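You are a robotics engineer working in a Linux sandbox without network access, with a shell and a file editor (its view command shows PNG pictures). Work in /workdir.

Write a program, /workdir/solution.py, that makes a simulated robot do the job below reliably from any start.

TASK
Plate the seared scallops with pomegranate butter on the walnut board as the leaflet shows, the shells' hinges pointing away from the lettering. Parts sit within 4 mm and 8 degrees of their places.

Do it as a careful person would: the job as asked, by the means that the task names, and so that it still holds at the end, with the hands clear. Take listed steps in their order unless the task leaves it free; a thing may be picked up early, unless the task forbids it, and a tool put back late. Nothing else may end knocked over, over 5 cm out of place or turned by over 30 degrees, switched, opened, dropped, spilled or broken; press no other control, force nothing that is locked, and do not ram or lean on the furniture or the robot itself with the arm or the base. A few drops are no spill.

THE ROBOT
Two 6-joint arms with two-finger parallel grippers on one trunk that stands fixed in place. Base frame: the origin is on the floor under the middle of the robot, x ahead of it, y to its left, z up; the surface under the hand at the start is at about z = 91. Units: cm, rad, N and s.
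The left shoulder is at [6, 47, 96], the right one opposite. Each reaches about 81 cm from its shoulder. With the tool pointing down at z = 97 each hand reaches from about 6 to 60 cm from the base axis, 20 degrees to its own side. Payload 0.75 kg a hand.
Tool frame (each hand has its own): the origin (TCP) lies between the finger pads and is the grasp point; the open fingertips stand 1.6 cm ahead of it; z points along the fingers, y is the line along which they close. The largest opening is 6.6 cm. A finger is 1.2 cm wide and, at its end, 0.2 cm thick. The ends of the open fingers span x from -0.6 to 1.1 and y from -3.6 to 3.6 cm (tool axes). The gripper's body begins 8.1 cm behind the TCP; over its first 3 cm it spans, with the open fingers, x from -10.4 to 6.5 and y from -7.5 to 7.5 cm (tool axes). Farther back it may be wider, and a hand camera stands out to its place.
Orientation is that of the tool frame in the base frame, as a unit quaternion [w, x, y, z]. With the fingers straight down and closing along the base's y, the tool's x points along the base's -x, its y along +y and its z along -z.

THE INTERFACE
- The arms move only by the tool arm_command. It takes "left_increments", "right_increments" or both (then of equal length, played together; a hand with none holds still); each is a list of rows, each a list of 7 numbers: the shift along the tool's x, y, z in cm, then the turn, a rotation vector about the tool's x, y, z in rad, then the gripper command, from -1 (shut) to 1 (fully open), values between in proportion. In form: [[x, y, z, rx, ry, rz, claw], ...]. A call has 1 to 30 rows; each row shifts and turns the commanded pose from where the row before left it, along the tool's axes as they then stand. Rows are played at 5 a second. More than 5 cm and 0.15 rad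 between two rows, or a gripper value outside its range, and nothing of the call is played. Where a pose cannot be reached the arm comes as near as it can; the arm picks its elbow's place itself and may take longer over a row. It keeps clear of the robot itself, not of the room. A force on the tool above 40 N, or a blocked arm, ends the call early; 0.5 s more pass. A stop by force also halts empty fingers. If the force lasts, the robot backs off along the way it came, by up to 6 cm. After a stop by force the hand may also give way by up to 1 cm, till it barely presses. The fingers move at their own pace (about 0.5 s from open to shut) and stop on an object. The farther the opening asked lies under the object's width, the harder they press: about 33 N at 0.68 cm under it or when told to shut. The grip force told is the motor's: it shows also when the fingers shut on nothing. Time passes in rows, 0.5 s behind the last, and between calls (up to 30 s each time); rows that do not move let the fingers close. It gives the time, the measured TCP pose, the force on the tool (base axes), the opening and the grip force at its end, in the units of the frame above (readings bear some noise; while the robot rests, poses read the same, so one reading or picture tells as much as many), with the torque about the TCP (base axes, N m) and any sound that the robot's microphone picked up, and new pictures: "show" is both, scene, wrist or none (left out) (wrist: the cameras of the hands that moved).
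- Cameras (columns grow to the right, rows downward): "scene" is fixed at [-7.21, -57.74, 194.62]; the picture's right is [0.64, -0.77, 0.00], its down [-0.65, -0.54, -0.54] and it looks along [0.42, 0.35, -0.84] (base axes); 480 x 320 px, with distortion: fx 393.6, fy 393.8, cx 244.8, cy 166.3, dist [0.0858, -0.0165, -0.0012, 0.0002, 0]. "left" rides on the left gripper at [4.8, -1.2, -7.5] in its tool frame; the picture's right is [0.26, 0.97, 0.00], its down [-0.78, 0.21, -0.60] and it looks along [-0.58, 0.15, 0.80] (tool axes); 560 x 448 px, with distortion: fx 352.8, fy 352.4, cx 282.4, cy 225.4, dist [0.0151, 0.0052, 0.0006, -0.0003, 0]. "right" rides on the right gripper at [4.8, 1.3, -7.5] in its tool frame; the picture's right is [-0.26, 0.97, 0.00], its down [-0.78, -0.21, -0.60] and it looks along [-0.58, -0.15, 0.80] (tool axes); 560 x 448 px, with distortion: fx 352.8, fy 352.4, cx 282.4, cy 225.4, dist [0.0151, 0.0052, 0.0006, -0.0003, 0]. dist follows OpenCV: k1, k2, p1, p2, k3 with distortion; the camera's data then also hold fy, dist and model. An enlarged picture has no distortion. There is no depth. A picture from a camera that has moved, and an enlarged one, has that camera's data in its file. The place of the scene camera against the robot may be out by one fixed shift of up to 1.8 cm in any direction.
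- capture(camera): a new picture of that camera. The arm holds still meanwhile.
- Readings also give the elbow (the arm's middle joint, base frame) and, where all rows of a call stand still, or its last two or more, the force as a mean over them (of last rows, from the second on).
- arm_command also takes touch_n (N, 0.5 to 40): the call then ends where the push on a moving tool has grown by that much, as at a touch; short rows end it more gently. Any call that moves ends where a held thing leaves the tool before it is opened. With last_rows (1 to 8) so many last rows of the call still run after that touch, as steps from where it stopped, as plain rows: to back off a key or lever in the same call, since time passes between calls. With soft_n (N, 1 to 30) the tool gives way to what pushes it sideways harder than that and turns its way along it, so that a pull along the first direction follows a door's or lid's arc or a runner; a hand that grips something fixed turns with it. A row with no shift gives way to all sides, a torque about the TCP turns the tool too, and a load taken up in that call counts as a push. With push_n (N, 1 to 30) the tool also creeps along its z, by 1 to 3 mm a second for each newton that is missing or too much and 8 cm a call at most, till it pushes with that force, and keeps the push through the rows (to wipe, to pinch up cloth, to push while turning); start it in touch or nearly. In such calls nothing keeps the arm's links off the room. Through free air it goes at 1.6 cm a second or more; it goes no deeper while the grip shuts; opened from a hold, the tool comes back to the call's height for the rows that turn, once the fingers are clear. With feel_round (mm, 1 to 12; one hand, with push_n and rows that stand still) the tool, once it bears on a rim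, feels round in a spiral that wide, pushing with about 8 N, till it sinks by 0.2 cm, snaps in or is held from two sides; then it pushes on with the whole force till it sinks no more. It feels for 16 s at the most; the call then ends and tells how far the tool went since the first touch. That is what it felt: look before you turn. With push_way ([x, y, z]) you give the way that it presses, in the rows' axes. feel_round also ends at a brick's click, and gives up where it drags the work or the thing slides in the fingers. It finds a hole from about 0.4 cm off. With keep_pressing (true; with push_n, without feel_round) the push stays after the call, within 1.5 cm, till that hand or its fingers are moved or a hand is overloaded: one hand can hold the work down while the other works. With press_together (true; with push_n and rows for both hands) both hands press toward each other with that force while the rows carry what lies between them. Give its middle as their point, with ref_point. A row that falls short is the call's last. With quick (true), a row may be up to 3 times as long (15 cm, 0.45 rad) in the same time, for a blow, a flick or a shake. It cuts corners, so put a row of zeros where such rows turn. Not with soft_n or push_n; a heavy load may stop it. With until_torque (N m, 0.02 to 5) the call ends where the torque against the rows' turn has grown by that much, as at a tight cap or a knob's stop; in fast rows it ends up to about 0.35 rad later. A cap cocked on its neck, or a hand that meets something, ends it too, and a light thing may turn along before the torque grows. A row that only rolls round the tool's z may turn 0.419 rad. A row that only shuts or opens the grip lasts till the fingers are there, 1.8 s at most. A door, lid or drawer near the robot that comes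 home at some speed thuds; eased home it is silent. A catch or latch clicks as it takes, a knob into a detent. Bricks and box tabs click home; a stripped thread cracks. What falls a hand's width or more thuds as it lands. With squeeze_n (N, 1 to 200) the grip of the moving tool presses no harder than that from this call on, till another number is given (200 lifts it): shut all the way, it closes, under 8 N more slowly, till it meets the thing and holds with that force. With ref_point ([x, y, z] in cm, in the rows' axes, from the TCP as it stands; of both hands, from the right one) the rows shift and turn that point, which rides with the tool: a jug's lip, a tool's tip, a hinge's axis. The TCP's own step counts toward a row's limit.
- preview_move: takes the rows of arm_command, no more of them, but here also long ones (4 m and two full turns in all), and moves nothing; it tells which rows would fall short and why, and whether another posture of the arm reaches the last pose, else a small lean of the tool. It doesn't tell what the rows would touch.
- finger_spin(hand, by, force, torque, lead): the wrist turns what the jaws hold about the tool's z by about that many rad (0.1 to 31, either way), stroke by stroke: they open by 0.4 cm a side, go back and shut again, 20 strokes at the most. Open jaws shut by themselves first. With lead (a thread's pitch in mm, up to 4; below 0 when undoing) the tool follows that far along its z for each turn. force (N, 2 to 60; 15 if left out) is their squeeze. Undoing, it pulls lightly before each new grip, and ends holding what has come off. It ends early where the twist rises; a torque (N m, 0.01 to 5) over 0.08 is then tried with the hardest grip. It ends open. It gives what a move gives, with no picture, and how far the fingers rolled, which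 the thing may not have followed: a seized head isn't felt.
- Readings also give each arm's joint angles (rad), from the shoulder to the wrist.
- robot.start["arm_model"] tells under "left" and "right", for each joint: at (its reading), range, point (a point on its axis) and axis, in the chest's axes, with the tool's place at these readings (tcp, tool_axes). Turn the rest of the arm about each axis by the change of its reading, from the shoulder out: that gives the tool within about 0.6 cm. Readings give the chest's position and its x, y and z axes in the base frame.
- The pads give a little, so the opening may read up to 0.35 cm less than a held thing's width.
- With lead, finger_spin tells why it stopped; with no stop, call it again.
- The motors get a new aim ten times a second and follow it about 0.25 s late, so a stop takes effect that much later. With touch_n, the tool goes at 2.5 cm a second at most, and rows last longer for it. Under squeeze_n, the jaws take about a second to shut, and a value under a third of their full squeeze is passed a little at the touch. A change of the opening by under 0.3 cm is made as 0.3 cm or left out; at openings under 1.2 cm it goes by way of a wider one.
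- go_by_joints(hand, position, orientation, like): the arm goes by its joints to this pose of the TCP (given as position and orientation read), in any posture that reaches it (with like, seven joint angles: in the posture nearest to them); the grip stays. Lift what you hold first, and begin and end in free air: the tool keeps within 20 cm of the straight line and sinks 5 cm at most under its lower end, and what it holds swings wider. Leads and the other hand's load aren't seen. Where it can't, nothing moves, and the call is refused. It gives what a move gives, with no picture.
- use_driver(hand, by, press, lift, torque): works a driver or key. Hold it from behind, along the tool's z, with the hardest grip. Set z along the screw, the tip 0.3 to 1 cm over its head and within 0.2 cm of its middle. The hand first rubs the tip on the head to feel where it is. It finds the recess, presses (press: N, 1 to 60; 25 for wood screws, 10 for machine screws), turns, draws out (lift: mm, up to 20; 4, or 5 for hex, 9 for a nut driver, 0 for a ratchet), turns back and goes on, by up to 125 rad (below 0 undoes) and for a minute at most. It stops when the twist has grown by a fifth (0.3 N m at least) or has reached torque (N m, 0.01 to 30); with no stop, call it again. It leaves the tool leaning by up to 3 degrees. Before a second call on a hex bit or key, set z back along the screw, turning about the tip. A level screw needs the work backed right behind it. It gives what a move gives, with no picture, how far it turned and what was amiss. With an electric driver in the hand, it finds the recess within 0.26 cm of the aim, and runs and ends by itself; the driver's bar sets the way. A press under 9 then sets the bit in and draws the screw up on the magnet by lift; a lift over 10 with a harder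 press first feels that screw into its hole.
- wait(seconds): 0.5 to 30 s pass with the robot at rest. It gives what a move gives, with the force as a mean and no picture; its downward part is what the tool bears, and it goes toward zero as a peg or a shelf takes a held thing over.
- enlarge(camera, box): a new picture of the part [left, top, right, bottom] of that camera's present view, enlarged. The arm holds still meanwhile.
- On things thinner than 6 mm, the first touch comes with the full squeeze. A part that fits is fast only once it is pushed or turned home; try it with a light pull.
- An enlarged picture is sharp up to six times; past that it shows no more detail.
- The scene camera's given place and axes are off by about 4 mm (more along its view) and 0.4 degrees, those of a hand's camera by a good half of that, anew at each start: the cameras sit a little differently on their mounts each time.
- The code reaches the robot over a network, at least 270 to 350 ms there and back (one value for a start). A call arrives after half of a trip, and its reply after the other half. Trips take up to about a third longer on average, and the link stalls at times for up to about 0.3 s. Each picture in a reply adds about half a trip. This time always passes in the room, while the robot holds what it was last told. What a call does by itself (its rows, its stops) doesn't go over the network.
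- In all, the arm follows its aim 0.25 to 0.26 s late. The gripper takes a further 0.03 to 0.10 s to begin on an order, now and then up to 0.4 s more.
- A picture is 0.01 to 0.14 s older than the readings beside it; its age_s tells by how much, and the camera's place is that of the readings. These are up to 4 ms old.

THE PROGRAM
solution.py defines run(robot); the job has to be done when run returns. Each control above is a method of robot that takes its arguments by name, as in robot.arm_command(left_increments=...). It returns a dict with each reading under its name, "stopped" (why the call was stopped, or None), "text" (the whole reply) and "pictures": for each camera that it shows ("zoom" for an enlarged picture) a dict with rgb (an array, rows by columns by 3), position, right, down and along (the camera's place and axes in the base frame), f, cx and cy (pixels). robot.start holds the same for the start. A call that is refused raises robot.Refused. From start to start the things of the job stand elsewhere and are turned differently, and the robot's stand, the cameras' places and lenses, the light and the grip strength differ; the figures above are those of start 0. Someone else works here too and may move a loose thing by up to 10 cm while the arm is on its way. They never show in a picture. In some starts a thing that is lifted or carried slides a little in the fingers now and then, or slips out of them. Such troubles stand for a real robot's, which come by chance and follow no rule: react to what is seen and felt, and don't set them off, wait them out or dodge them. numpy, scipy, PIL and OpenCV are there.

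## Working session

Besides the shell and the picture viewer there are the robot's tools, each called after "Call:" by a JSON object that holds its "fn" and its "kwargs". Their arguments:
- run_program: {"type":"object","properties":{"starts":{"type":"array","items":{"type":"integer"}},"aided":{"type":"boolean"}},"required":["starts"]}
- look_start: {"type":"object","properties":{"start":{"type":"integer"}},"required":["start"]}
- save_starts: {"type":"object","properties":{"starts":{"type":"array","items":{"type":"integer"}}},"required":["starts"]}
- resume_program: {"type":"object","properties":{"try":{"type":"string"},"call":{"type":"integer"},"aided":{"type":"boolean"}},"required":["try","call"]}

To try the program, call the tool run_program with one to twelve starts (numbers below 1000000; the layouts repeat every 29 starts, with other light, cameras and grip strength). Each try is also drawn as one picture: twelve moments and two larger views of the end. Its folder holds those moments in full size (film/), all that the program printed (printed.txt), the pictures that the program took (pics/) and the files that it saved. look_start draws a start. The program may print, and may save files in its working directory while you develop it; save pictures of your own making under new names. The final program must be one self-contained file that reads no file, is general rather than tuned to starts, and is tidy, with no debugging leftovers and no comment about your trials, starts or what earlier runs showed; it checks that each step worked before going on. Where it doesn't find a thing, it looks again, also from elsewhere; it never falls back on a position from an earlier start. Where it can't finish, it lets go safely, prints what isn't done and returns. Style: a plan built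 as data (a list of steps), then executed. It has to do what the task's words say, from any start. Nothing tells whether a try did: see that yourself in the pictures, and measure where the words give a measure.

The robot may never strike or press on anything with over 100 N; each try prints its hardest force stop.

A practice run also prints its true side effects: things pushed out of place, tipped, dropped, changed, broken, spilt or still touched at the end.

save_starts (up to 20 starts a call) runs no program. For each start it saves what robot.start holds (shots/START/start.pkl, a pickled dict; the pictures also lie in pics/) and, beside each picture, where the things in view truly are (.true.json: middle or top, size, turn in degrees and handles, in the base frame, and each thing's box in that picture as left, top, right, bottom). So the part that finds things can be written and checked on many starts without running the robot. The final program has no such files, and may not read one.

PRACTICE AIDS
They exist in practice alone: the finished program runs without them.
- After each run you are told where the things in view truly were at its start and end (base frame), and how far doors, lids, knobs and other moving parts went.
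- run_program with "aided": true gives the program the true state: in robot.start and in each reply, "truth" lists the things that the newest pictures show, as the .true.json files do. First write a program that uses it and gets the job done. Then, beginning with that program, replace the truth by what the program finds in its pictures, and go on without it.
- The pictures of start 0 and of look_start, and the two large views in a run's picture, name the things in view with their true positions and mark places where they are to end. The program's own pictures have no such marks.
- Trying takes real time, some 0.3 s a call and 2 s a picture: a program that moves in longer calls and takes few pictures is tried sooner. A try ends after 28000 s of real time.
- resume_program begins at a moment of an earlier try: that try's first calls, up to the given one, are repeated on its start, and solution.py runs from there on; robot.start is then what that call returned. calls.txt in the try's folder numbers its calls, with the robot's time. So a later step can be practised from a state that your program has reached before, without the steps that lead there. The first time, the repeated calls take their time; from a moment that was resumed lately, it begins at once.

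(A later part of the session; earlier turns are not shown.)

```bash
cd /workdir && cat src/50_arm.py src/60_planning.py
```

```text
# ---------------------------------------------------------------- one arm

SAG = np.radians([0, -0.62, -0.9, -0.5, 0.3, 0])
FRICTION = np.radians([0.15, 0.7, 0.5, 0.15, 0.25, 0.25])
WAIST_ELBOW, SHOULDER_ONLY = np.array([[1, 0, 1, 0, 0, 0], [0, 1, 0, 0, 0, 0]])


class Arm:
    """Drives one arm by its joints, which sag and stick."""

    def __init__(self, robot, hand):
        self.robot, self.hand, self.reply = robot, hand, robot.start
        self.eye = Eye(hand, robot.start)
        self.opening = OPEN
        self.rebase()

    @property
    def q(self):
        return joints_for(self.hand, tool_pose(self.reply, self.hand))

    @property
    def tool(self):
        return self.eye.calibration.tool(self.q)

    @property
    def width(self):
        return self.reply[self.hand + "_width"]

    def rebase(self, lead=0.0):
        """Reckon the command anew from the readings."""
        self.command = self.q + SAG * weight_on(self.q) + lead

    def play(self, commands, **options):
        """Send joint commands, one for each row."""
        for i in range(0, len(commands), 30):
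            rows = []
            for command in commands[i:i + 30]:
                step = inv(links(self.hand, self.command)[2]) @ links(self.hand, command)[2]
                rows.append([*step[:3, 3], *rotvec(step[:3, :3]), 2 * self.opening / OPEN - 1])
                self.command = command
            self.reply = self.robot.arm_command(**{self.hand + "_increments": np.array(rows).tolist()}, **options)
            if self.reply["stopped"]:
                self.rebase()
                raise Trouble(f"the {self.hand} arm was stopped: {self.reply['stopped']}")

    def glide(self, *stops, speed=1.0, rows=1, rest=1):
        """Move the joint commands through the stops."""
        commands, last = [], self.command
        for stop in stops:
            A, B = links(self.hand, last)[2], links(self.hand, stop)[2]
            size = max(np.linalg.norm(B[:3, 3] - A[:3, 3]) / 2.5, np.abs(stop - last).max() / 0.06,
                       np.linalg.norm(rotvec(A[:3, :3].T @ B[:3, :3])) / 0.1)
            count = max(rows, int(np.ceil(size / speed)))
            commands += [last + (stop - last) * k / count for k in range(1, count + 1)]
            last = stop
        self.play(commands + [last] * rest)

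    def travel(self, *stops, speed=1.0):
        """Go roughly through joint readings."""
        self.glide(*[q + SAG * weight_on(q) for q in stops], speed=speed, rest=3)

    def make_up(self, T, point, q):
        """Joints that put a point of the tool where pose T has it, with the waist and the elbow left as in q."""
        free = np.eye(6)[[1, 3, 4, 5]]

        def miss(change):
            tool = self.eye.calibration.tool(q + change @ free)
            return np.r_[50 * (apply(tool, point) - apply(T, point)), 60 * rotvec(tool[:3, :3] @ T[:3, :3].T)]

        return q + gauss_newton(miss, np.zeros(4), [0.1] * 4, [1e3] * 2) @ free

    def landing(self, z, point):
        """The joints at which the shoulder alone has brought a point of the tool to a height."""
        q = self.q
        for _ in range(3):
            at = apply(self.eye.calibration.tool(q), point)
            q = q + SHOULDER_ONLY * (at[2] - z) / lever(self.hand, at)
        return q

    def miss(self, T, point):
        """How far from its place in pose T the shoulder alone would land a point of the tool."""
        place = apply(T, point)
        return np.linalg.norm(apply(self.eye.calibration.tool(self.landing(place[2], point)), point) - place)

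    def close_in(self, T, point, height, within, stray=np.inf):
        """Bring a point of the tool down to a height over its place in pose T, and in line with that place.

        The shoulder sticks most, so it only ever goes down. The waist and the elbow are mended while they
        stray by more than the given angle; after that the wrist makes up for what they miss.
        """
        for _ in range(6):
            goal = self.eye.calibration.joints(T)
            high = apply(self.tool, point)[2] - apply(T, point)[2] - height > 0.1
            if np.abs((goal - self.q) * WAIST_ELBOW).max() < stray:
                if not high and self.miss(T, point) < within:
                    break
                goal = self.make_up(T, point, goal + WAIST_ELBOW * (self.q - goal))
            change = goal - SHOULDER_ONLY * height / lever(self.hand, apply(T, point)) - self.q
            change[1] = max(change[1], 0) * high
            self.glide(self.command + change, rows=4)

    def sink(self, z, point):
        """Lower a point of the tool to a height by the shoulder, with no third try in case it has met something."""
        for slack in (0.05, 0.12):
            if apply(self.tool, point)[2] > z + slack:
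                self.glide(self.command + self.landing(z, point) - self.q, rows=4)

    def lift(self, height):
        angle = height / lever(self.hand, self.tool[:3, 3])
        self.glide(self.command - SHOULDER_ONLY * (angle + 2 * FRICTION), rows=6, speed=0.5)

    def slide(self, shift):
        """Shift the tool in a straight line, in short steps that each make up for the last."""
        start = self.tool
        path = [self.eye.calibration.joints(shifted(start, shift * k))
                for k in np.linspace(0, 1, int(np.linalg.norm(shift) / 0.7) + 2)[1:]]
        way = np.sign(path[-1] - self.q)
        self.glide(self.command + FRICTION * np.where(SHOULDER_ONLY, 0.8 * (way - 1), 0.6 * way))
        for q in path:
            self.glide(self.command + (q - self.q), rows=2, rest=0)

    def set_fingers(self, opening, force):
        self.opening = opening
        self.play([self.command] * 3, squeeze_n=force)

    def look(self):
        return View(self.eye, {**self.reply, "pictures": self.robot.capture(camera=self.hand)["pictures"]})


def lever(hand, point):
    return np.linalg.norm(point[:2] - SHOULDER[hand][:2])


def raised(hand, q, height):
    """Joints at which the shoulder alone has lifted the tool by a height."""
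    return q - SHOULDER_ONLY * height / lever(hand, links(hand, q)[2][:3, 3])


# ---------------------------------------------------------------- keeping clear

def skin(corners, step):
    """Points about a step apart on the hull of some corners."""
    points = []
    for a, b, c in corners[ConvexHull(corners).simplices]:
        n = int(max(np.linalg.norm([a - b, b - c, c - a], axis=1)) / step) + 1
        points += [(i * a + j * b + (n - i - j) * c) / n for i in range(n + 1) for j in range(n + 1 - i)]
    cells = np.unique(np.round(np.array(points) / step), axis=0, return_index=True)[1]
    return np.r_[corners, np.array(points)[cells]]


FINGER = np.r_[skin(BLADE, 0.45), skin(KNUCKLE, 1.5)]
BODY = np.concatenate([skin(corners, 1.5) for corners in (
    box((-3, 3), (-7.5, 7.5), (-11, -8.1)), box((-10.4, -3), (-4, 4), (-14, -8.1)),
    np.array([(x, y, z) for y in (-2.4, 2.4) for x, z in ((5.7, -6.8), (6.5, -8.1), (5, -10.5), (3, -8.1), (3, -10.5))]))])


def faces(points):
    planes = ConvexHull(points).equations
    return planes[np.unique(planes.round(2), axis=0, return_index=True)[1]]


class Room:
    """What the arms have to keep clear of."""

    def __init__(self):
        self.near, self.things = None, []
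        self.hulls = {kind: [faces(solid[::3] if kind.round else solid) for solid in kind.solids] for kind in KINDS}

    def of(self, kind):
        return [thing for thing in self.things if thing.kind is kind]

    def others(self, *things):
        return [thing for thing in self.things if thing not in things]

    def on_top_of(self, thing):
        """What lies on a thing, from the top down."""
        riders = [other for other in self.others(thing) if other.kind in (SHELL, SCALLOP, PAT, CUP, LEMON)
                  and other.pose[2, 3] > thing.pose[2, 3] + 0.8
                  and np.all(np.abs(apply(inv(thing.pose), other.pose[:3, 3])[:2]) < thing.kind.solids[0][:, :2].max(0))]
        return sorted(riders, key=lambda other: -other.pose[2, 3])

    def gap(self, points, margins, skip=()):
        """How much more than their margins the points keep from everything, up to 2 cm."""
        least = 2.0
        for thing in self.others(*skip):
            local = apply(inv(thing.pose), points)
            close = ((local[:, 2] < thing.kind.height + margins + least)
                     & (np.hypot(local[:, 0], local[:, 1]) < thing.kind.radius + margins + least))
            if close.any():
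                for hull in self.hulls[thing.kind]:
                    gaps = (local[close] @ hull[:, :3].T + hull[:, 3]).max(1) - margins[close]
                    least = min(least, gaps.min() - (0.35 if thing.kind is RAIL else 0))
        return least

    def arm_gap(self, hand, tool, opening, skip=()):
        fingers = np.concatenate(both_fingers(FINGER, opening))
        elbow, wrist, _ = links(hand, joints_for(hand, tool))
        limbs = np.r_[np.linspace(apply(tool, [0, 0, -13]), wrist, 4), np.linspace(wrist, elbow, 9)]
        points = np.r_[apply(tool, np.r_[fingers, BODY]), limbs]
        margins = np.r_[0.1 * (1.6 - fingers[:, 2]), np.full(len(BODY), 0.8), np.full(len(limbs), 5.5)]
        return min(self.gap(points, margins, skip), (points[:, 2] - margins).min() - TABLE + 0.15)

    def travel_gap(self, hand, tool, opening, load=None):
        """Clearance of an arm on its way, with the points of what it carries in tool axes."""
        points = apply(tool, np.concatenate(both_fingers(BLADE, opening) + ([] if load is None else [load])))
        return min(self.arm_gap(hand, tool, opening), self.gap(points, np.zeros(len(points))), points[:, 2].min() - TABLE)


LEVERS = np.array([45.0, 50.0, 35.0, 15.0, 18.0, 8.0])


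def plain_ways(start, goal, home):
    """Lists of joint stops: straight, over the top, and drawn back toward a home posture."""
    yield [start, goal]
    for rise in (0.06, 0.12, 0.2, 0.3):
        yield [start, start - SHOULDER_ONLY * rise, goal - SHOULDER_ONLY * rise, goal]
    for rise, pull in itertools.product((0.05, 0.15, 0.3), (0.4, 1.0)):
        ends = [q - SHOULDER_ONLY * rise for q in (start, goal)]
        yield [start, ends[0], *(q + pull * (home - q) * [0, 1, 1, 1, 1, 0] for q in ends), ends[1], goal]


def winding_way(hand, start, goal, passable):
    """Joint stops found by two random trees that grow toward each other, or None."""
    chance, trees = np.random.default_rng(0), ([[start]], [[goal]])
    low, high = np.minimum(start, goal) - 18 / LEVERS, np.maximum(start, goal) + 18 / LEVERS

    def nearest(tree, q):
        return tree[np.linalg.norm((np.array([branch[-1] for branch in tree]) - q) * LEVERS, axis=1).argmin()]

    for side in (0, 1) * 1000:
        aim = chance.uniform(low, high) if chance.random() < 0.4 else chance.normal((start, goal)[side], 12 / LEVERS)
        branch = nearest(trees[side], aim)
        q = branch[-1] + (aim - branch[-1]) * chance.uniform(1, 6) / np.linalg.norm((aim - branch[-1]) * LEVERS)
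        if reachable(hand, links(hand, q)[2]) and passable(branch[-1], q):
            trees[side].append(branch + [q])
            other = nearest(trees[1 - side], q)
            if passable(other[-1], q):
                stops, way = (branch + [q] + other[::-1])[::1 - 2 * side], [0]
                while way[-1] < len(stops) - 1:
                    way.append(next((i for i in range(len(stops) - 1, way[-1] + 1, -1)
                                     if passable(stops[way[-1]], stops[i])), way[-1] + 1))
                return [stops[i] for i in way]
    return None


def find_way(hand, start, goal, home, clearance):
    """The roomiest way between two postures that can be found, and a speed that suits it.

    Near its ends a way need not be clearer than these are.
    """
    ends = [(q, clearance(q) - 0.15) for q in (start, goal)]
    for wanted, growth, speed in ((1.6, 13, 1.0), (1.0, 5, 0.5), (0.5, 2, 0.3)):

        def passable(a, b):
            return all(clearance(q) > min(wanted, *(gap + growth * np.abs(q - end)[:5].max() for end, gap in ends))
                       for q in np.linspace(a, b, int(np.linalg.norm((b - a) * LEVERS) / 1.2) + 2)[1:])

        for way in plain_ways(start, goal, home):
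            if all(map(passable, way, way[1:])):
                return way[1:], speed
        if way := winding_way(hand, start, goal, passable):
            return way[1:], speed / 2
    raise Trouble(f"the {hand} arm finds no clear way")


# ---------------------------------------------------------------- choosing grips

@dataclass
class Grip:
    """How a kind is taken."""
    width: float
    tips: float            # height of the fingertips over its underside
    force: float
    swing: float = 0.005   # how far it may swing about the fingers, in rad
    play: float = 1.2      # how much wider the fingers stand as they come down and as they let go

    @property
    def opening(self):
        return self.width + self.play


GRIPS = {SHELL: Grip(3.72, 1.25, 20, swing=0.1), SCALLOP: Grip(3.85, 1.25, 3), PAT: Grip(2.35, 0.3, 2.5),
         CUP: Grip(4.35, 2.2, 6, play=1.4), LEMON: Grip(4.7, 1.7, 4, play=1.4)}
TILTS = (-30, -23, -15, 0, 12, 22, 30, 34, 38, 42, 46, 50)
PAD = np.array([0.3, 0.0, 1.0])
TIP = np.array([0.36, 0.0, 1.6])
NARROW = 1.3
BOWL_FLOOR, BOWL_PLAY = 1.1, 0.6
WORKING_REACH, RELAY_REACH = 58.6, 57.5
RELAY_COST, AWKWARD = 3.0, 4.5
ELBOW_ROOM, HOVER = 15.0, 4.5


def grasp(kind, heading, tilt, inset=0.0, lean=0.0):
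    """The tool's pose in the frame of a thing. A shell is pinched at the ends of its hinge."""
    R, grip = pointing(heading, tilt, lean), GRIPS[kind]
    over_tips = (R @ PAD)[2] - (BLADE @ R.T)[:, 2].min() + grip.width / 2 * abs(R[2, 1])
    spot = [0, 4.0 + 3.5e-4 * tilt ** 2 - inset if kind is SHELL else 0, grip.tips + over_tips + 0.4 * inset]
    return pose(spot - R @ PAD, R)


@dataclass
class Leg:
    """One carry by one hand."""
    hand: str
    taken: np.ndarray      # the tool's pose in the frame of the thing, before the fingers close
    held: np.ndarray       # the same when they have squared it
    goal: np.ndarray       # where the thing is set down, turned as suits the hand if it is round
    base: Thing            # what it is set down on, if not on the counter


def least_effort(stances):
    return min((effort for effort, _ in stances.values()), default=np.inf)


def easiest(takes, puts):
    """The cost of the easiest carry from some stances to others, and their key."""
    return min(((effort + puts[key][0] + ((tilt - 5) / 28) ** 2 + 6 * inset, key)
                for key, (effort, (_, tilt, inset, _)) in takes.items() if key in puts),
               key=lambda option: option[0], default=(np.inf, None))


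@dataclass
class Stop:
    """A place to set a thing down, with the stances at it."""
    pose: np.ndarray
    base: Thing
    stances: dict

    def leg(self, kind, takes):
        key = easiest(takes, self.stances)[1]
        way, other_way = takes[key][1], self.stances[key][1]
        turn = pose(rotation=rot_z(np.radians(other_way[0] - way[0])))
        return Leg(key[0], grasp(kind, *way), grasp(kind, *way[:3]), self.pose @ turn, self.base)


class Planner:
    """Chooses the hand and the grip for a carry, and a place to pass a thing on where one carry won't do."""

    def __init__(self, room, eyes):
        self.room, self.eyes = room, eyes

    def effort(self, hand, tool, opening, skip, reach=WORKING_REACH):
        """How awkward it is to stand at a pose; infinite where it can't be done."""
        calibration = self.eyes[hand].calibration
        q = calibration.joints(tool)
        ideal = links(hand, q)
        span = np.linalg.norm(ideal[1] - SHOULDER[hand])
        if not (reachable(hand, ideal[2], reach) and np.hypot(*(ideal[1] - SHOULDER[hand])[:2]) > 17):
            return np.inf
        gap = min(self.room.arm_gap(hand, T, opening, skip) for T in (tool, calibration.tool(raised(hand, q, HOVER))))
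        if gap < -0.25:
            return np.inf
        return (12 * max(0.45 - gap, 0) + 0.3 * (2 - gap) + 0.35 * max(span - 55, 0) + 3 * max(q[4] - 1.9, 0)
                + 0.15 * q[5] ** 2 + 0.5 * q[3] ** 2)

    def stances(self, kind, T, skip, step=9, leans=(0,), reach=WORKING_REACH):
        """For each hand and each grip that is the same to the thing, the easiest way to stand at it: (effort, way)."""
        if kind.round:
            options = {tilt: list(itertools.product(range(0, 360, step), [tilt], [0.0], leans)) for tilt in TILTS}
        else:
            ways = [*itertools.product((90, 270), TILTS, [0.0], [0]), *itertools.product([90], (22, 30), [0.3], [0])]
            options = {way: [way] for way in ways}
        best = {(hand, key): min((self.effort(hand, T @ grasp(kind, *way), GRIPS[kind].opening, skip, reach) + abs(way[3]) / 8, way)
                                 for way in ways) for hand in HANDS for key, ways in options.items()}
        return {key: found for key, found in best.items() if found[0] < np.inf}

    def free_places(self, thing):
        """Level places for passing a thing on, well apart from everything else."""
        room, places = self.room, []
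        floors = [(np.array([x, y, TABLE]), None) for x in room.near + thing.kind.radius + np.arange(1, COUNTER_DEPTH - 8, 2)
                  for y in np.arange(-30, 60, 2.0)]
        if thing.kind in (PAT, CUP, LEMON):
            floors = [(apply(slate.pose, [u, 0, SLATE.height]), slate) for slate in room.of(SLATE)
                      for u in np.arange(-6, 6.1, 2)] + floors
        if thing.kind is SHELL:
            floors = [(apply(board.pose, SEATS[site]), board) for board in room.of(BOARD) for site in SHELL_SITES] + floors
        for point, floor in floors:
            outline = point + turned((thing.kind.radius, 0.3), (0.0, 0.3))[::4]
            if room.gap(outline, np.zeros(len(outline)), (thing, floor)) > 1.0:
                if all(np.linalg.norm(point - other) > 3.5 for other, _ in places):
                    places.append((point, floor))
        return places

    def takes(self, thing, without=()):
        """The stances for taking a thing; they are sought more finely where it is hard to get at."""
        bowls = [shell for shell in self.room.of(SHELL) if thing.kind is SCALLOP and apart(shell.pose, thing.pose) < 1]
        takes = self.stances(thing.kind, thing.pose, (thing, *bowls, *without))
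        if least_effort(takes) > AWKWARD:
            takes = self.stances(thing.kind, thing.pose, (thing, *bowls, *without), step=4, leans=(-8, 0, 8))
        return takes

    def hemmed_in(self, thing):
        return thing.kind is SHELL and thing.pose[2, 3] < TABLE + 0.8 and least_effort(self.takes(thing)) > 2

    def obstacle(self, thing):
        """What has to be set aside before a thing can be taken: what lies on it, or a loose neighbour in the hand's way."""
        riders = self.room.on_top_of(thing)
        if riders:
            return riders[0]
        least = least_effort(self.takes(thing))
        if least > AWKWARD:
            near = [other for other in self.room.others(thing) if other.kind in GRIPS and other.kind.round
                    and other.role is None and apart(other.pose, thing.pose) < ELBOW_ROOM and self.takes(other)]
            for count in (1, 2):
                gains = {group: least_effort(self.takes(thing, group)) for group in itertools.combinations(near, count)}
                group = min(gains, key=gains.get, default=None)
                if group and gains[group] < least - RELAY_COST * count:
                    return group[0]
        return None

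    def stop(self, thing, T, base):
        return Stop(T, base, self.stances(thing.kind, T, (thing,), reach=RELAY_REACH))

    def last_stop(self, thing, goal, base):
        return Stop(goal, base, self.stances(thing.kind, goal, (thing, base if base.kind is SHELL else None)))

    def route(self, thing, goal, base):
        """The first leg of the easiest way to bring a thing to its goal on a base, with two stops between at most."""
        kind, takes = thing.kind, self.takes(thing)
        stops, onward = [self.last_stop(thing, goal, base)], [0.0]
        puts = stops[0].stances
        if takes and puts and easiest(takes, puts)[0] > RELAY_COST + 3:
            middle = np.mean([SHOULDER[min(ways, key=ways.get)[0]] for ways in (takes, puts)] + [goal[:3, 3]], 0)
            stops += [self.stop(thing, flat(*point, yaw), floor)
                      for point, floor in sorted(self.free_places(thing), key=lambda place: np.linalg.norm(place[0] - middle))[:16]
                      for yaw in np.radians(np.arange(0, 360, 360 if kind.round else 20))]
            onward += [np.inf] * (len(stops) - 1)
            for _ in range(2):
                onward = [0.0] + [RELAY_COST + min(easiest(stop.stances, other.stances)[0] + rest
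                                                   for other, rest in zip(stops, onward) if rest < np.inf) for stop in stops[1:]]
        costs = [easiest(takes, stop.stances)[0] + rest for stop, rest in zip(stops, onward)]
        if min(costs) == np.inf:
            raise Trouble(f"no hand can {'set down' if takes else 'take'} the {kind.name}")
        return stops[np.argmin(costs)].leg(kind, takes)

    def aside(self, thing, other):
        """A leg that brings a round thing out of the way to another, but no farther than need be."""
        takes = self.takes(thing)
        places = sorted((place for place in self.free_places(thing) if np.linalg.norm(place[0] - other.pose[:3, 3]) > ELBOW_ROOM),
                        key=lambda place: np.linalg.norm(place[0] - thing.pose[:3, 3]))
        stops = (self.stop(thing, flat(*point), floor) for point, floor in places)
        nearest = list(itertools.islice((stop for stop in stops if easiest(takes, stop.stances)[0] < np.inf), 4))
        if not nearest:
            raise Trouble(f"there is no room to set the {thing.kind.name} aside")
        return min(nearest, key=lambda stop: easiest(takes, stop.stances)[0]).leg(thing.kind, takes)

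    def drag(self, shell):
        """A hand, a pose with its fingertips in the bowl, and a shift that draws a hemmed-in shell into the open."""
        room, rim = self.room, apply(shell.pose, np.concatenate(SHELL.solids))
        options = []
        for angle, length in itertools.product(np.radians(np.arange(0, 360, 20)), (2, 3, 4, 5.5)):
            way = np.array([np.cos(angle), np.sin(angle), 0])
            gaps = [room.gap(rim + way * d, np.zeros(len(rim)), (shell,)) for d in np.linspace(0, length, 5)]
            end = shifted(shell.pose, way * length)
            if min(gaps) > min(gaps[0], 0.6) - 0.1 and gaps[-1] > 0.6 and end[0, 3] > room.near + 5:
                takes = self.stances(SHELL, end, (shell,))
                options += [(np.mean(sorted([e for e, _ in takes.values()] + [6] * 5)[:5]) + 0.1 * length, length, tuple(way))]
        for _, length, way in sorted(options):
            shift = np.array(way) * (length + BOWL_PLAY)
            stances = []
            for hand, heading, tilt in itertools.product(HANDS, range(0, 360, 20), (0, 12, 22, 30)):
                R = pointing(heading, tilt)
                T = pose(apply(shell.pose, [0, 0, BOWL_FLOOR + 0.05]) - R @ TIP, R)
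                effort = sum(self.effort(hand, shifted(T, k * shift), NARROW, (shell,)) for k in (0, 1))
                stances.append((effort + (tilt / 28) ** 2, hand, heading, tilt, T))
            effort, hand, _, _, T = min(stances, key=lambda stance: stance[0])
            if effort < np.inf:
                return hand, T, shift
        raise Trouble("a shell is hemmed in")
```

```bash
cd /workdir && cat src/70_cook.py
```

```text
# ---------------------------------------------------------------- the job

@dataclass(frozen=True)
class Step:
    """Bring a thing of some kind to a site of the board, onto the thing that is there."""
    kind: Kind
    site: str
    onto: Kind


PLAN = ([Step(SHELL, site, BOARD) for site in SHELL_SITES]
        + [Step(SCALLOP, site, SHELL) for site in SHELL_SITES]
        + [Step(PAT, site, SCALLOP) for site in SHELL_SITES]
        + [Step(CUP, "jelly cup", BOARD), Step(LEMON, "lemon half", BOARD)])
NEEDED = Counter(step.kind for step in PLAN)

# Poses as x, y, z, heading, tilt. They differ much in the wrist's angles, which the calibration needs.
SURVEY = {"left": [(30, 2, 110, -75, 22), (37, 7, 109, -45, 14), (28, 14, 112, -15, 0), (40, 22, 109, -15, 0),
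                   (27, 30, 112, 5, -8), (40, 36, 110, 40, -10), (26, 44, 112, -10, -10), (39, 48, 110, -70, -12),
                   (27, 58, 112, 10, -10), (40, 62, 110, -20, -14), (34, 56, 110, 80, 5), (42, 50, 110, 0, -20)],
          "right": [(20, -32, 114, 5, -5), (23, -20, 113, -15, -5), (24, -22, 112, 80, 0), (26, -8, 112, 10, 0),
                    (30, -6, 109, -70, 0), (34, -9, 109, -35, 0), (30, 2, 109, 55, 18), (36, -5, 109, 20, 12),
                    (22, -3, 110, -5, 0), (28, -10, 111, -100, -5)]}
PARK = {"left": (24, 52, 115, 10, 0), "right": (16, -38, 116, 30, 0)}
LIKELY = {LEAFLET: 0.8, BOARD: 0.3, TRAY: 0.3, SLATE: 0.3, SHELL: 0.45, SCALLOP: 0.35, PAT: 0.38, CUP: 0.18, LEMON: 0.33}
STACK = {BOARD: 0.0, SHELL: BOWL_FLOOR, SCALLOP: BOWL_FLOOR + SCALLOP.height}
KNOWN = np.array([0.1, 0.1, 0.1, 0.01, 0.01, 0.1])
FIXED = np.array([0.05, 0.05, 0.001, 0.001, 0.001, 0.002])
CLOSE, WIDE = (0.45, 0.25, 0.15, 0.1), (0.9, 0.6, 0.3, 0.15, 0.1)
STRAY = np.radians(0.6)
AIMED_AT, ALLOWED = (0.24, np.radians(5.5)), (0.34, np.radians(7.5))
TRIES = 10


class Lost(Trouble):
    """A thing is not where it was."""

    def __init__(self, thing):
        super().__init__(f"the {thing.kind.name} is not where it was")
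        self.thing = thing


def joints_at(hand, x, y, z, heading, tilt):
    return joints_for(hand, pose((x, y, z), pointing(heading, tilt)))


class Cook:
    def __init__(self, robot):
        self.arms = {hand: Arm(robot, hand) for hand in HANDS}
        self.eyes = {hand: arm.eye for hand, arm in self.arms.items()}
        self.room = Room()
        self.planner = Planner(self.room, self.eyes)
        self.calibrator = Calibrator(self.eyes)
        self.turns = itertools.cycle((0, 15, -15))
        self.unsure = []       # things that have to be looked for before the work goes on
        self.out = None        # the hand that is not parked
        self.upset = False     # whether that hand was broken off in the midst of something
        self.gripped = None    # the tool's pose in the frame of the thing that it holds, as the fingers closed
        self.held = None       # the same as last seen

    # ------------------------------------------------------------ looking

    def tour(self):
        """Pictures of the whole counter from well above it; each further tour takes them from other angles."""
        self.use("right")
        views, turn = [], next(self.turns)
        for hand in HANDS:
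            arm = self.use(hand)
            arm.opening = OPEN
            for x, y, z, heading, tilt in SURVEY[hand]:
                for q in (joints_at(hand, x, y, z, heading + more, tilt) for more in (turn, 0)):
                    if self.clearance(arm, q) > 1.9:
                        self.move(arm, q)
                        views.append(arm.look())
                        break
        self.move(arm, joints_at("right", *SURVEY["right"][3]))
        self.use(None)
        return views

    def get_ready(self):
        """Calibrate the arms and map the counter, with more pictures if the first ones don't suffice."""
        for tours_left in (2, 1, 0):
            try:
                self.calibrate(self.tour())
                self.survey(self.calibrator.views)
                if all(len(self.room.of(kind)) == count for kind, count in NEEDED.items()):
                    break
            except Trouble:
                if not tours_left:
                    raise

    def calibrate(self, views):
        for hand, eye in self.eyes.items():
            seat_camera(eye, [view for view in views if view.hand == hand])
        for view in views:
            view.settle()
            self.calibrator.add(view)
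        self.calibrator.solve()

    def survey(self, views):
        room, chart = self.room, Map()
        room.things = []
        room.near, far = chart.counter_edges(views)
        allowed = (chart.grid[..., 0] > room.near) & (chart.grid[..., 0] < far)
        for kind in KINDS[1:]:
            found = chart.spot(kind, views, TABLE + kind.foot, allowed, room.of(LEAFLET), NEEDED.get(kind, 1))
            room.things += [Thing(kind, T) for score, T in found if score > LIKELY[kind]]
            if kind in (LEAFLET, BOARD) and not room.of(kind):
                raise Trouble(f"the {kind.name} was not found")
            if kind is LEAFLET:
                allowed &= ~chart.inside(room.things[0])
        rail = Thing(RAIL, flat(far, room.things[0].pose[1, 3], TABLE))
        rail.pose = measure(RAIL, rail.pose, views, [1, 1e-3, 1e-3, 1e-5, 1e-5, 0.02], room.things, (1, 0.5, 0.25, 0.15)).pose
        for thing in room.things:
            if thing.kind.edges:
                spread = LOOSE if thing.kind is PAT else STANDING
                thing.pose = measure_at_rest(thing.kind, thing.pose, views, spread, room.others(thing), WIDE[1:]).pose
        room.things.append(rail)

    def confirm(self, thing, views, spread, method=measure, load=()):
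        """The pose that close views show of a thing which should be near its known one."""
        others = self.room.others(thing) + list(load)
        fit = method(thing.kind, thing.pose, views, spread, others, CLOSE)
        alike = max(np.nan_to_num([likeness(thing.kind, fit.pose, view, others) for view in views], nan=1.0), default=1.0)
        outlined, in_sight = fit.share > 0.7, fit.count >= 20
        if (in_sight and fit.share < 0.3) or (alike < 0.3 and not (in_sight and outlined)):
            raise Lost(thing)
        return fit.pose

    def confirm_unmoved(self, thing, view, load=()):
        """One view can mend a pose a little, but can't tell where a thing has been moved to."""
        seen = self.confirm(thing, [view], FIXED if thing.kind is BOARD else KNOWN, load=load)
        if np.linalg.norm(seen[:3, 3] - thing.pose[:3, 3]) > 0.33:
            raise Lost(thing)
        return seen

    def vantage(self, arm, point, distance, taken=()):
        """Joints from which a hand sees a point well, and otherwise than from those already taken."""
        options = []
        for heading, tilt, more in itertools.product(range(0, 360, 20), (-25, -12, 0, 12, 25, 38), (0, 3, 6)):
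            R = pointing(heading, tilt)
            T = pose(point - R @ [0, 0, distance + more], R)
            q = arm.eye.calibration.joints(T)
            if reachable(arm.hand, links(arm.hand, q)[2]) and reachable(arm.hand, T):
                eye = apply(T, arm.eye.seat[:3, 3])
                alike = sum(max(0, 1 - np.linalg.norm(eye - view.camera[:3, 3]) / 9) for view in taken)
                options.append((0.3 * np.linalg.norm(q - arm.q) + ((tilt + 12) / 45) ** 2 + 0.08 * more + 3 * alike, q, T))
        for _, q, T in sorted(options, key=lambda option: option[0]):
            if self.room.travel_gap(arm.hand, T, OPEN) > 1.5:
                return q
        return None

    def look_at(self, point, distance, count):
        """Pictures of a point from several sides."""
        for hand in sorted(HANDS, key=lambda hand: lever(hand, point) - 10 * (hand == self.out)):
            views = []
            for _ in range(count):
                q = self.vantage(self.arms[hand], point, distance, views)
                if q is None:
                    break
                arm = self.use(hand)
                arm.opening = OPEN
                self.move(arm, q)
                views.append(arm.look())
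            if views:
                return views
        return []

    def pick_out(self, kind, views, thing=None):
        """Where the views show a thing of some kind that is not known, or else the given one."""
        room, chart = self.room, Map()
        allowed = (chart.grid[..., 0] > room.near) & (chart.grid[..., 0] < room.of(RAIL)[0].pose[0, 3])
        known = room.of(LEAFLET) + [other for other in room.of(kind) if other is not thing]
        for other in known:
            allowed &= ~chart.inside(other)
        heights = [kind.foot] + [foot for foot in kind.feet if foot >= BOARD.height]
        found = [place for z in heights for place in chart.spot(kind, views, TABLE + z, allowed, known, 1)]
        score, T = max(found, key=lambda place: place[0], default=(0, None))
        return T if score > LIKELY[kind] else None

    def size_up(self, thing):
        """Measure from close by a thing whose place is roughly known; tells whether it is there."""
        kind = thing.kind
        views = self.look_at(apply(thing.pose, [0, 0, kind.height / 2]), 15 if kind is BOARD else 8, 3)
        guesses = [T for T in (thing.pose, self.pick_out(kind, views, thing)) if T is not None]
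        best = max((measure_at_rest(kind, T, views, STANDING if kind is BOARD else LOOSE, self.room.others(thing), WIDE)
                    for T in guesses), key=lambda fit: fit.share)
        if best.share > 0.4:
            thing.pose = best.pose
        return best.share > 0.4

    def locate(self, thing, views):
        """Whether views from afar show a thing, and a look from close by bears them out."""
        found = self.pick_out(thing.kind, views, thing)
        if found is not None:
            thing.pose = found
        return found is not None and self.size_up(thing)

    def search(self, kind):
        """Look over the whole counter for a thing that is missing."""
        views, thing = self.tour(), Thing(kind, pose())
        self.room.things.append(thing)
        if not self.locate(thing, views):
            self.room.things.remove(thing)
            raise Trouble(f"a {kind.name} is nowhere to be seen")

    def find_again(self, thing):
        """Look round its last place for a thing, then over the whole counter; forget it if it does not show."""
        last = flat(*thing.pose[:2, 3], min(thing.pose[2, 3], TABLE + BOARD.height), yaw_of(thing.pose))
        riders = self.room.on_top_of(thing) if thing.kind is BOARD else []
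        thing.pose, thing.role = last, None
        if self.locate(thing, self.look_at(last[:3, 3], 15, 3)) or self.locate(thing, self.tour()):
            for rider in riders:
                rider.pose = thing.pose @ inv(last) @ rider.pose
        elif thing.kind is BOARD:
            thing.pose = last
            raise Lost(thing)
        else:
            self.room.things.remove(thing)

    # ------------------------------------------------------------ moving

    def use(self, hand):
        """Park the arm that is out, unless it is the one wanted."""
        if self.out not in (None, hand):
            self.move(self.arms[self.out], joints_at(self.out, *PARK[self.out]))
        self.out = hand
        return self.arms.get(hand)

    def clearance(self, arm, q, load=None):
        return self.room.travel_gap(arm.hand, arm.eye.calibration.tool(q), max(arm.width, arm.opening), load)

    def move(self, arm, goal, load=None):
        home = joints_at(arm.hand, *PARK[arm.hand])
        way, speed = find_way(arm.hand, arm.q, goal, home, lambda q: self.clearance(arm, q, load))
        arm.travel(*way, speed=speed)

    def headroom(self, arm, q, least, load):
        """How high the shoulder should raise the hand: until it is clear, or would only come nearer to something."""
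        gaps = {}
        for height in np.arange(least, 13):
            gaps[height] = self.clearance(arm, raised(arm.hand, q, height), load)
            if gaps[height] > 1.4 or gaps[height] < min(max(gaps.values()) - 0.1, 0.5):
                break
        return max(gaps, key=lambda height: gaps[height] - 0.03 * height)

    def come_down(self, arm, target, point, pause, aim, load=None):
        """Bring a point of the tool over its place in a target pose, which aim(view) mends at the height of a pause.

        Returns the target and the point as they were last aimed.
        """
        for _ in range(3):
            goal = arm.eye.calibration.joints(target)
            height = self.headroom(arm, goal, pause + 2, load)
            self.move(arm, raised(arm.hand, goal, height), load)
            arm.close_in(target, point, height - 1, 0.4, STRAY)
            arm.close_in(target, point, pause, 0.25, STRAY)
            arm.rebase(SHOULDER_ONLY * FRICTION)
            target, point = aim(arm.look())
            twist = rotvec(arm.eye.calibration.tool(arm.landing(apply(target, point)[2], point))[:3, :3].T @ target[:3, :3])
            if arm.miss(target, point) < 0.7 and np.linalg.norm(twist * [1, 1, 0.3]) < np.radians(3):
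                return target, point
            arm.lift(height - pause)
        raise Trouble(f"the {arm.hand} hand does not settle on its aim")

    def back_off(self, arm, load=None):
        arm.lift(self.headroom(arm, arm.q, 3.5, load))

    # ------------------------------------------------------------ handling

    def reach_for(self, arm, thing, held, point, pause):
        """Bring the tool to a pose in the frame of a thing, which is looked at on the way."""

        def aim(view):
            thing.pose = self.confirm_unmoved(thing, view)
            return thing.pose @ held, point

        target, _ = self.come_down(arm, thing.pose @ held, point, pause, aim)
        if arm.miss(target, point) > 0.2:
            arm.close_in(target, point, pause, 0.2)
        arm.close_in(target, point, 0.7, 0.12)
        arm.sink(apply(target, point)[2], point)

    def draw_out(self, shell, hand, T, shift):
        """Shift a shell with the fingertips in its bowl."""
        arm = self.use(hand)
        self.unsure = [shell]
        arm.set_fingers(NARROW, 20)
        self.reach_for(arm, shell, inv(shell.pose) @ T, TIP, 2.5)
        arm.slide(shift)
        shell.pose = shifted(shell.pose, shift * (1 - BOWL_PLAY / np.linalg.norm(shift)))
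        self.back_off(arm)
        if self.size_up(shell):
            self.unsure = []

    def feel_for(self, arm, thing, view):
        """Note how far a thing has slid down in the fingers, or swung about them."""
        if not self.holds(arm, thing):
            raise Trouble(f"the {thing.kind.name} has slipped out")
        T, swing = view.tool @ inv(self.gripped), GRIPS[thing.kind].swing
        spread = [0.02 + swing / 2, 0.02 + swing / 2, 0.4, swing, swing, swing / 5]
        fits = {drop: measure(thing.kind, shifted(T, -UP * drop), [view], spread, (), CLOSE) for drop in (0, 0.6, 1.2)}
        fit = fits[max(fits, key=lambda drop: fits[drop].share - 0.15 * (drop > 0))]
        if fit.share > 0.5:
            self.held = inv(fit.pose) @ view.tool

    def take(self, thing, leg):
        """Close the fingers on a thing, which centres and squares it between them."""
        arm, grip = self.use(leg.hand), GRIPS[thing.kind]
        arm.set_fingers(grip.opening, 20)
        self.reach_for(arm, thing, leg.taken, PAD, thing.kind.height - grip.tips + 0.7)
        arm.set_fingers(0, grip.force)
        off = inv(thing.pose @ leg.held) @ arm.tool
        self.held = self.gripped = leg.held @ pose(off[:3, 3] * [1, 0, 1], rot_y(rotvec(off[:3, :3])[1]))
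        if not self.holds(arm, thing):
            raise Trouble(f"the fingers did not close on the {thing.kind.name}")

    @staticmethod
    def holds(arm, thing):
        return arm.opening == 0 and abs(arm.width - GRIPS[thing.kind].width) < 0.7

    def load(self, thing):
        return apply(inv(self.held), np.concatenate(thing.kind.solids)[::2])

    def put(self, arm, thing, goal, base):
        """Set the held thing down at a goal, if its base is still there."""

        def aim(view):
            self.feel_for(arm, thing, view)
            if base and base.kind.edges:
                self.confirm_unmoved(base, view, [Thing(thing.kind, view.tool @ inv(self.held))])
            return goal @ self.held, inv(self.held)[:3, 3]

        self.back_off(arm, self.load(thing))
        target, foot = self.come_down(arm, goal @ self.held, inv(self.held)[:3, 3], 2.0, aim, self.load(thing))
        arm.close_in(target, foot, 0.85 if base and base.kind is BOARD else 0.5, 0.05)
        arm.sink(goal[2, 3] + 0.08, foot)
        arm.set_fingers(GRIPS[thing.kind].opening, GRIPS[thing.kind].force)

    def carry(self, thing, leg):
        """Take a thing and set it down; if that fails while it is still held, put it back."""
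        arm = self.arms[leg.hand]
        self.unsure = [thing]
        self.take(thing, leg)
        thing.role = None
        self.room.things.remove(thing)
        try:
            self.put(arm, thing, leg.goal, leg.base)
        except Trouble:
            if self.holds(arm, thing):
                self.put(arm, thing, thing.pose, None)
            raise
        finally:
            thing.pose = arm.tool @ inv(self.held)
            self.room.things.append(thing)
        thing.pose = flat(*thing.pose[:2, 3], leg.goal[2, 3], yaw_of(thing.pose))
        self.back_off(arm)
        self.inspect(thing)
        self.unsure = []

    def let_go(self):
        """Free the hand that is out, whatever it was doing."""
        if self.out:
            arm = self.arms[self.out]
            arm.set_fingers(max(arm.opening, min(arm.width + 1.2, OPEN)), 20)
            if arm.tool[2, 3] < TABLE + 12:
                self.back_off(arm)
        self.upset = False

    # ------------------------------------------------------------ the steps

    def placed(self, kind, site):
        return next((thing for thing in self.room.of(kind) if kind is BOARD or thing.role == site), None)

    def undone(self):
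        return [step for step in PLAN if not self.placed(step.kind, step.site)]

    def seat(self, step):
        board = self.room.of(BOARD)[0]
        return shifted(board.pose @ pose(SEATS[step.site]), UP * STACK[step.onto])

    def goal(self, step):
        """The place of a step's thing: on its base, midway between the middles of that and of its site."""
        seat, base = self.seat(step), self.placed(step.onto, step.site)
        if base and base.kind is not BOARD:
            seat[:2, 3] = (seat[:2, 3] + base.pose[:2, 3]) / 2
        return seat

    def in_place(self, thing, step, limits):
        """Whether a thing lies within the limits of both its site and its base."""
        off, base = inv(self.seat(step)) @ thing.pose, self.placed(step.onto, step.site)
        shift = max(np.linalg.norm(off[:2, 3]), apart(thing.pose, base.pose) if base and base.kind is not BOARD else 0)
        turn = max(tilt_of(off), 0 if thing.kind.round else abs(yaw_of(off)))
        return shift < limits[0] and abs(off[2, 3]) < 0.3 and turn < limits[1]

    def choose(self, step):
        """The loose thing that lies at this step's site, or else suits it best with an eye on the steps to come."""
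        loose = [thing for thing in self.room.of(step.kind) if thing.role is None]
        nearest = min(loose, key=lambda thing: apart(thing.pose, self.goal(step)))
        if len(loose) == 1 or apart(nearest.pose, self.goal(step)) < SHELL.radius + step.kind.radius:
            return nearest
        steps = [s for s in self.undone() if s.kind is step.kind and self.placed(s.onto, s.site)][:len(loose)]
        takes = [self.planner.takes(thing) for thing in loose]
        stops = [self.planner.last_stop(nearest, self.goal(s), self.placed(s.onto, s.site)) for s in steps]
        costs = [[min(easiest(ways, stop.stances)[0], 9) for ways in takes] for stop in stops]
        order = min(itertools.permutations(range(len(loose)), len(steps)), key=lambda o: sum(c[i] for c, i in zip(costs, o)))
        return loose[order[0]]

    def inspect(self, top):
        """Measure a thing, what it lies on and the board, and note what has left its place."""
        room, board = self.room, self.room.of(BOARD)[0]
        views = self.look_at(apply(top.pose, [0, 0, top.kind.height / 2]), 8, 2)
        if top in room.on_top_of(board):
            board.pose = levelled(self.confirm(board, views, FIXED))
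        top.pose = self.confirm(top, views, LOOSE * 0.5, measure_at_rest)
        for step in PLAN:
            thing = self.placed(step.kind, step.site)
            if thing and apart(thing.pose, top.pose) < 2:
                if thing is not top:
                    thing.pose = self.confirm(thing, views, LOOSE * 0.3, measure_at_rest)
                if not self.in_place(thing, step, ALLOWED):
                    thing.role = None

    def advance(self, step, limits):
        """Make one move toward a step's end."""
        if all(thing.role for thing in self.room.of(step.kind)):
            self.search(step.kind)
        thing = self.choose(step)
        if self.in_place(thing, step, limits):
            thing.role = step.site
        elif obstacle := self.planner.obstacle(thing):
            self.carry(obstacle, self.planner.aside(obstacle, thing))
        elif self.planner.hemmed_in(thing):
            self.draw_out(thing, *self.planner.drag(thing))
        else:
            self.carry(thing, self.planner.route(thing, self.goal(step), self.placed(step.onto, step.site)))

    def persist(self, action, *arguments):
        """Do something once the hand is free and all is where it is thought to be; after a mishap, note what is not."""
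        try:
            if self.upset:
                self.let_go()
            while self.unsure:
                self.find_again(self.unsure[-1])
                self.unsure.pop()
            action(*arguments)
        except Trouble as trouble:
            print(f"Trying again: {trouble}.")
            self.upset = True
            if isinstance(trouble, Lost) and trouble.thing not in self.unsure:
                self.unsure.append(trouble.thing)

    def work(self):
        """Go on with the first step that is not done, until none is left."""
        tries = Counter()
        while self.undone():
            step = self.undone()[0]
            tries[step] += 1
            if tries[step] > TRIES:
                raise Trouble(f"the {step.kind.name} does not get to its place")
            self.persist(self.advance, step, AIMED_AT if tries[step] < TRIES // 2 else ALLOWED)

    def review(self):
        """Look at the top of each site once more."""
        for step in {step.site: step for step in PLAN}.values():
            thing = self.placed(step.kind, step.site)
            if thing:
                self.persist(self.inspect, thing)
        self.persist(self.use, None)


def run(robot):
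    cook = Cook(robot)
    try:
        cook.get_ready()
        for _ in range(3):
            cook.work()
            cook.review()
            if not (cook.undone() or cook.upset):
                break
    except (Trouble, robot.Refused) as trouble:
        print(f"Stopping: {trouble}.")
        with suppress(Trouble, robot.Refused):
            cook.let_go()
            cook.use(None)
    for step in cook.undone():
        print(f"Not done: the {step.kind.name} at the place of {step.site}.")
```

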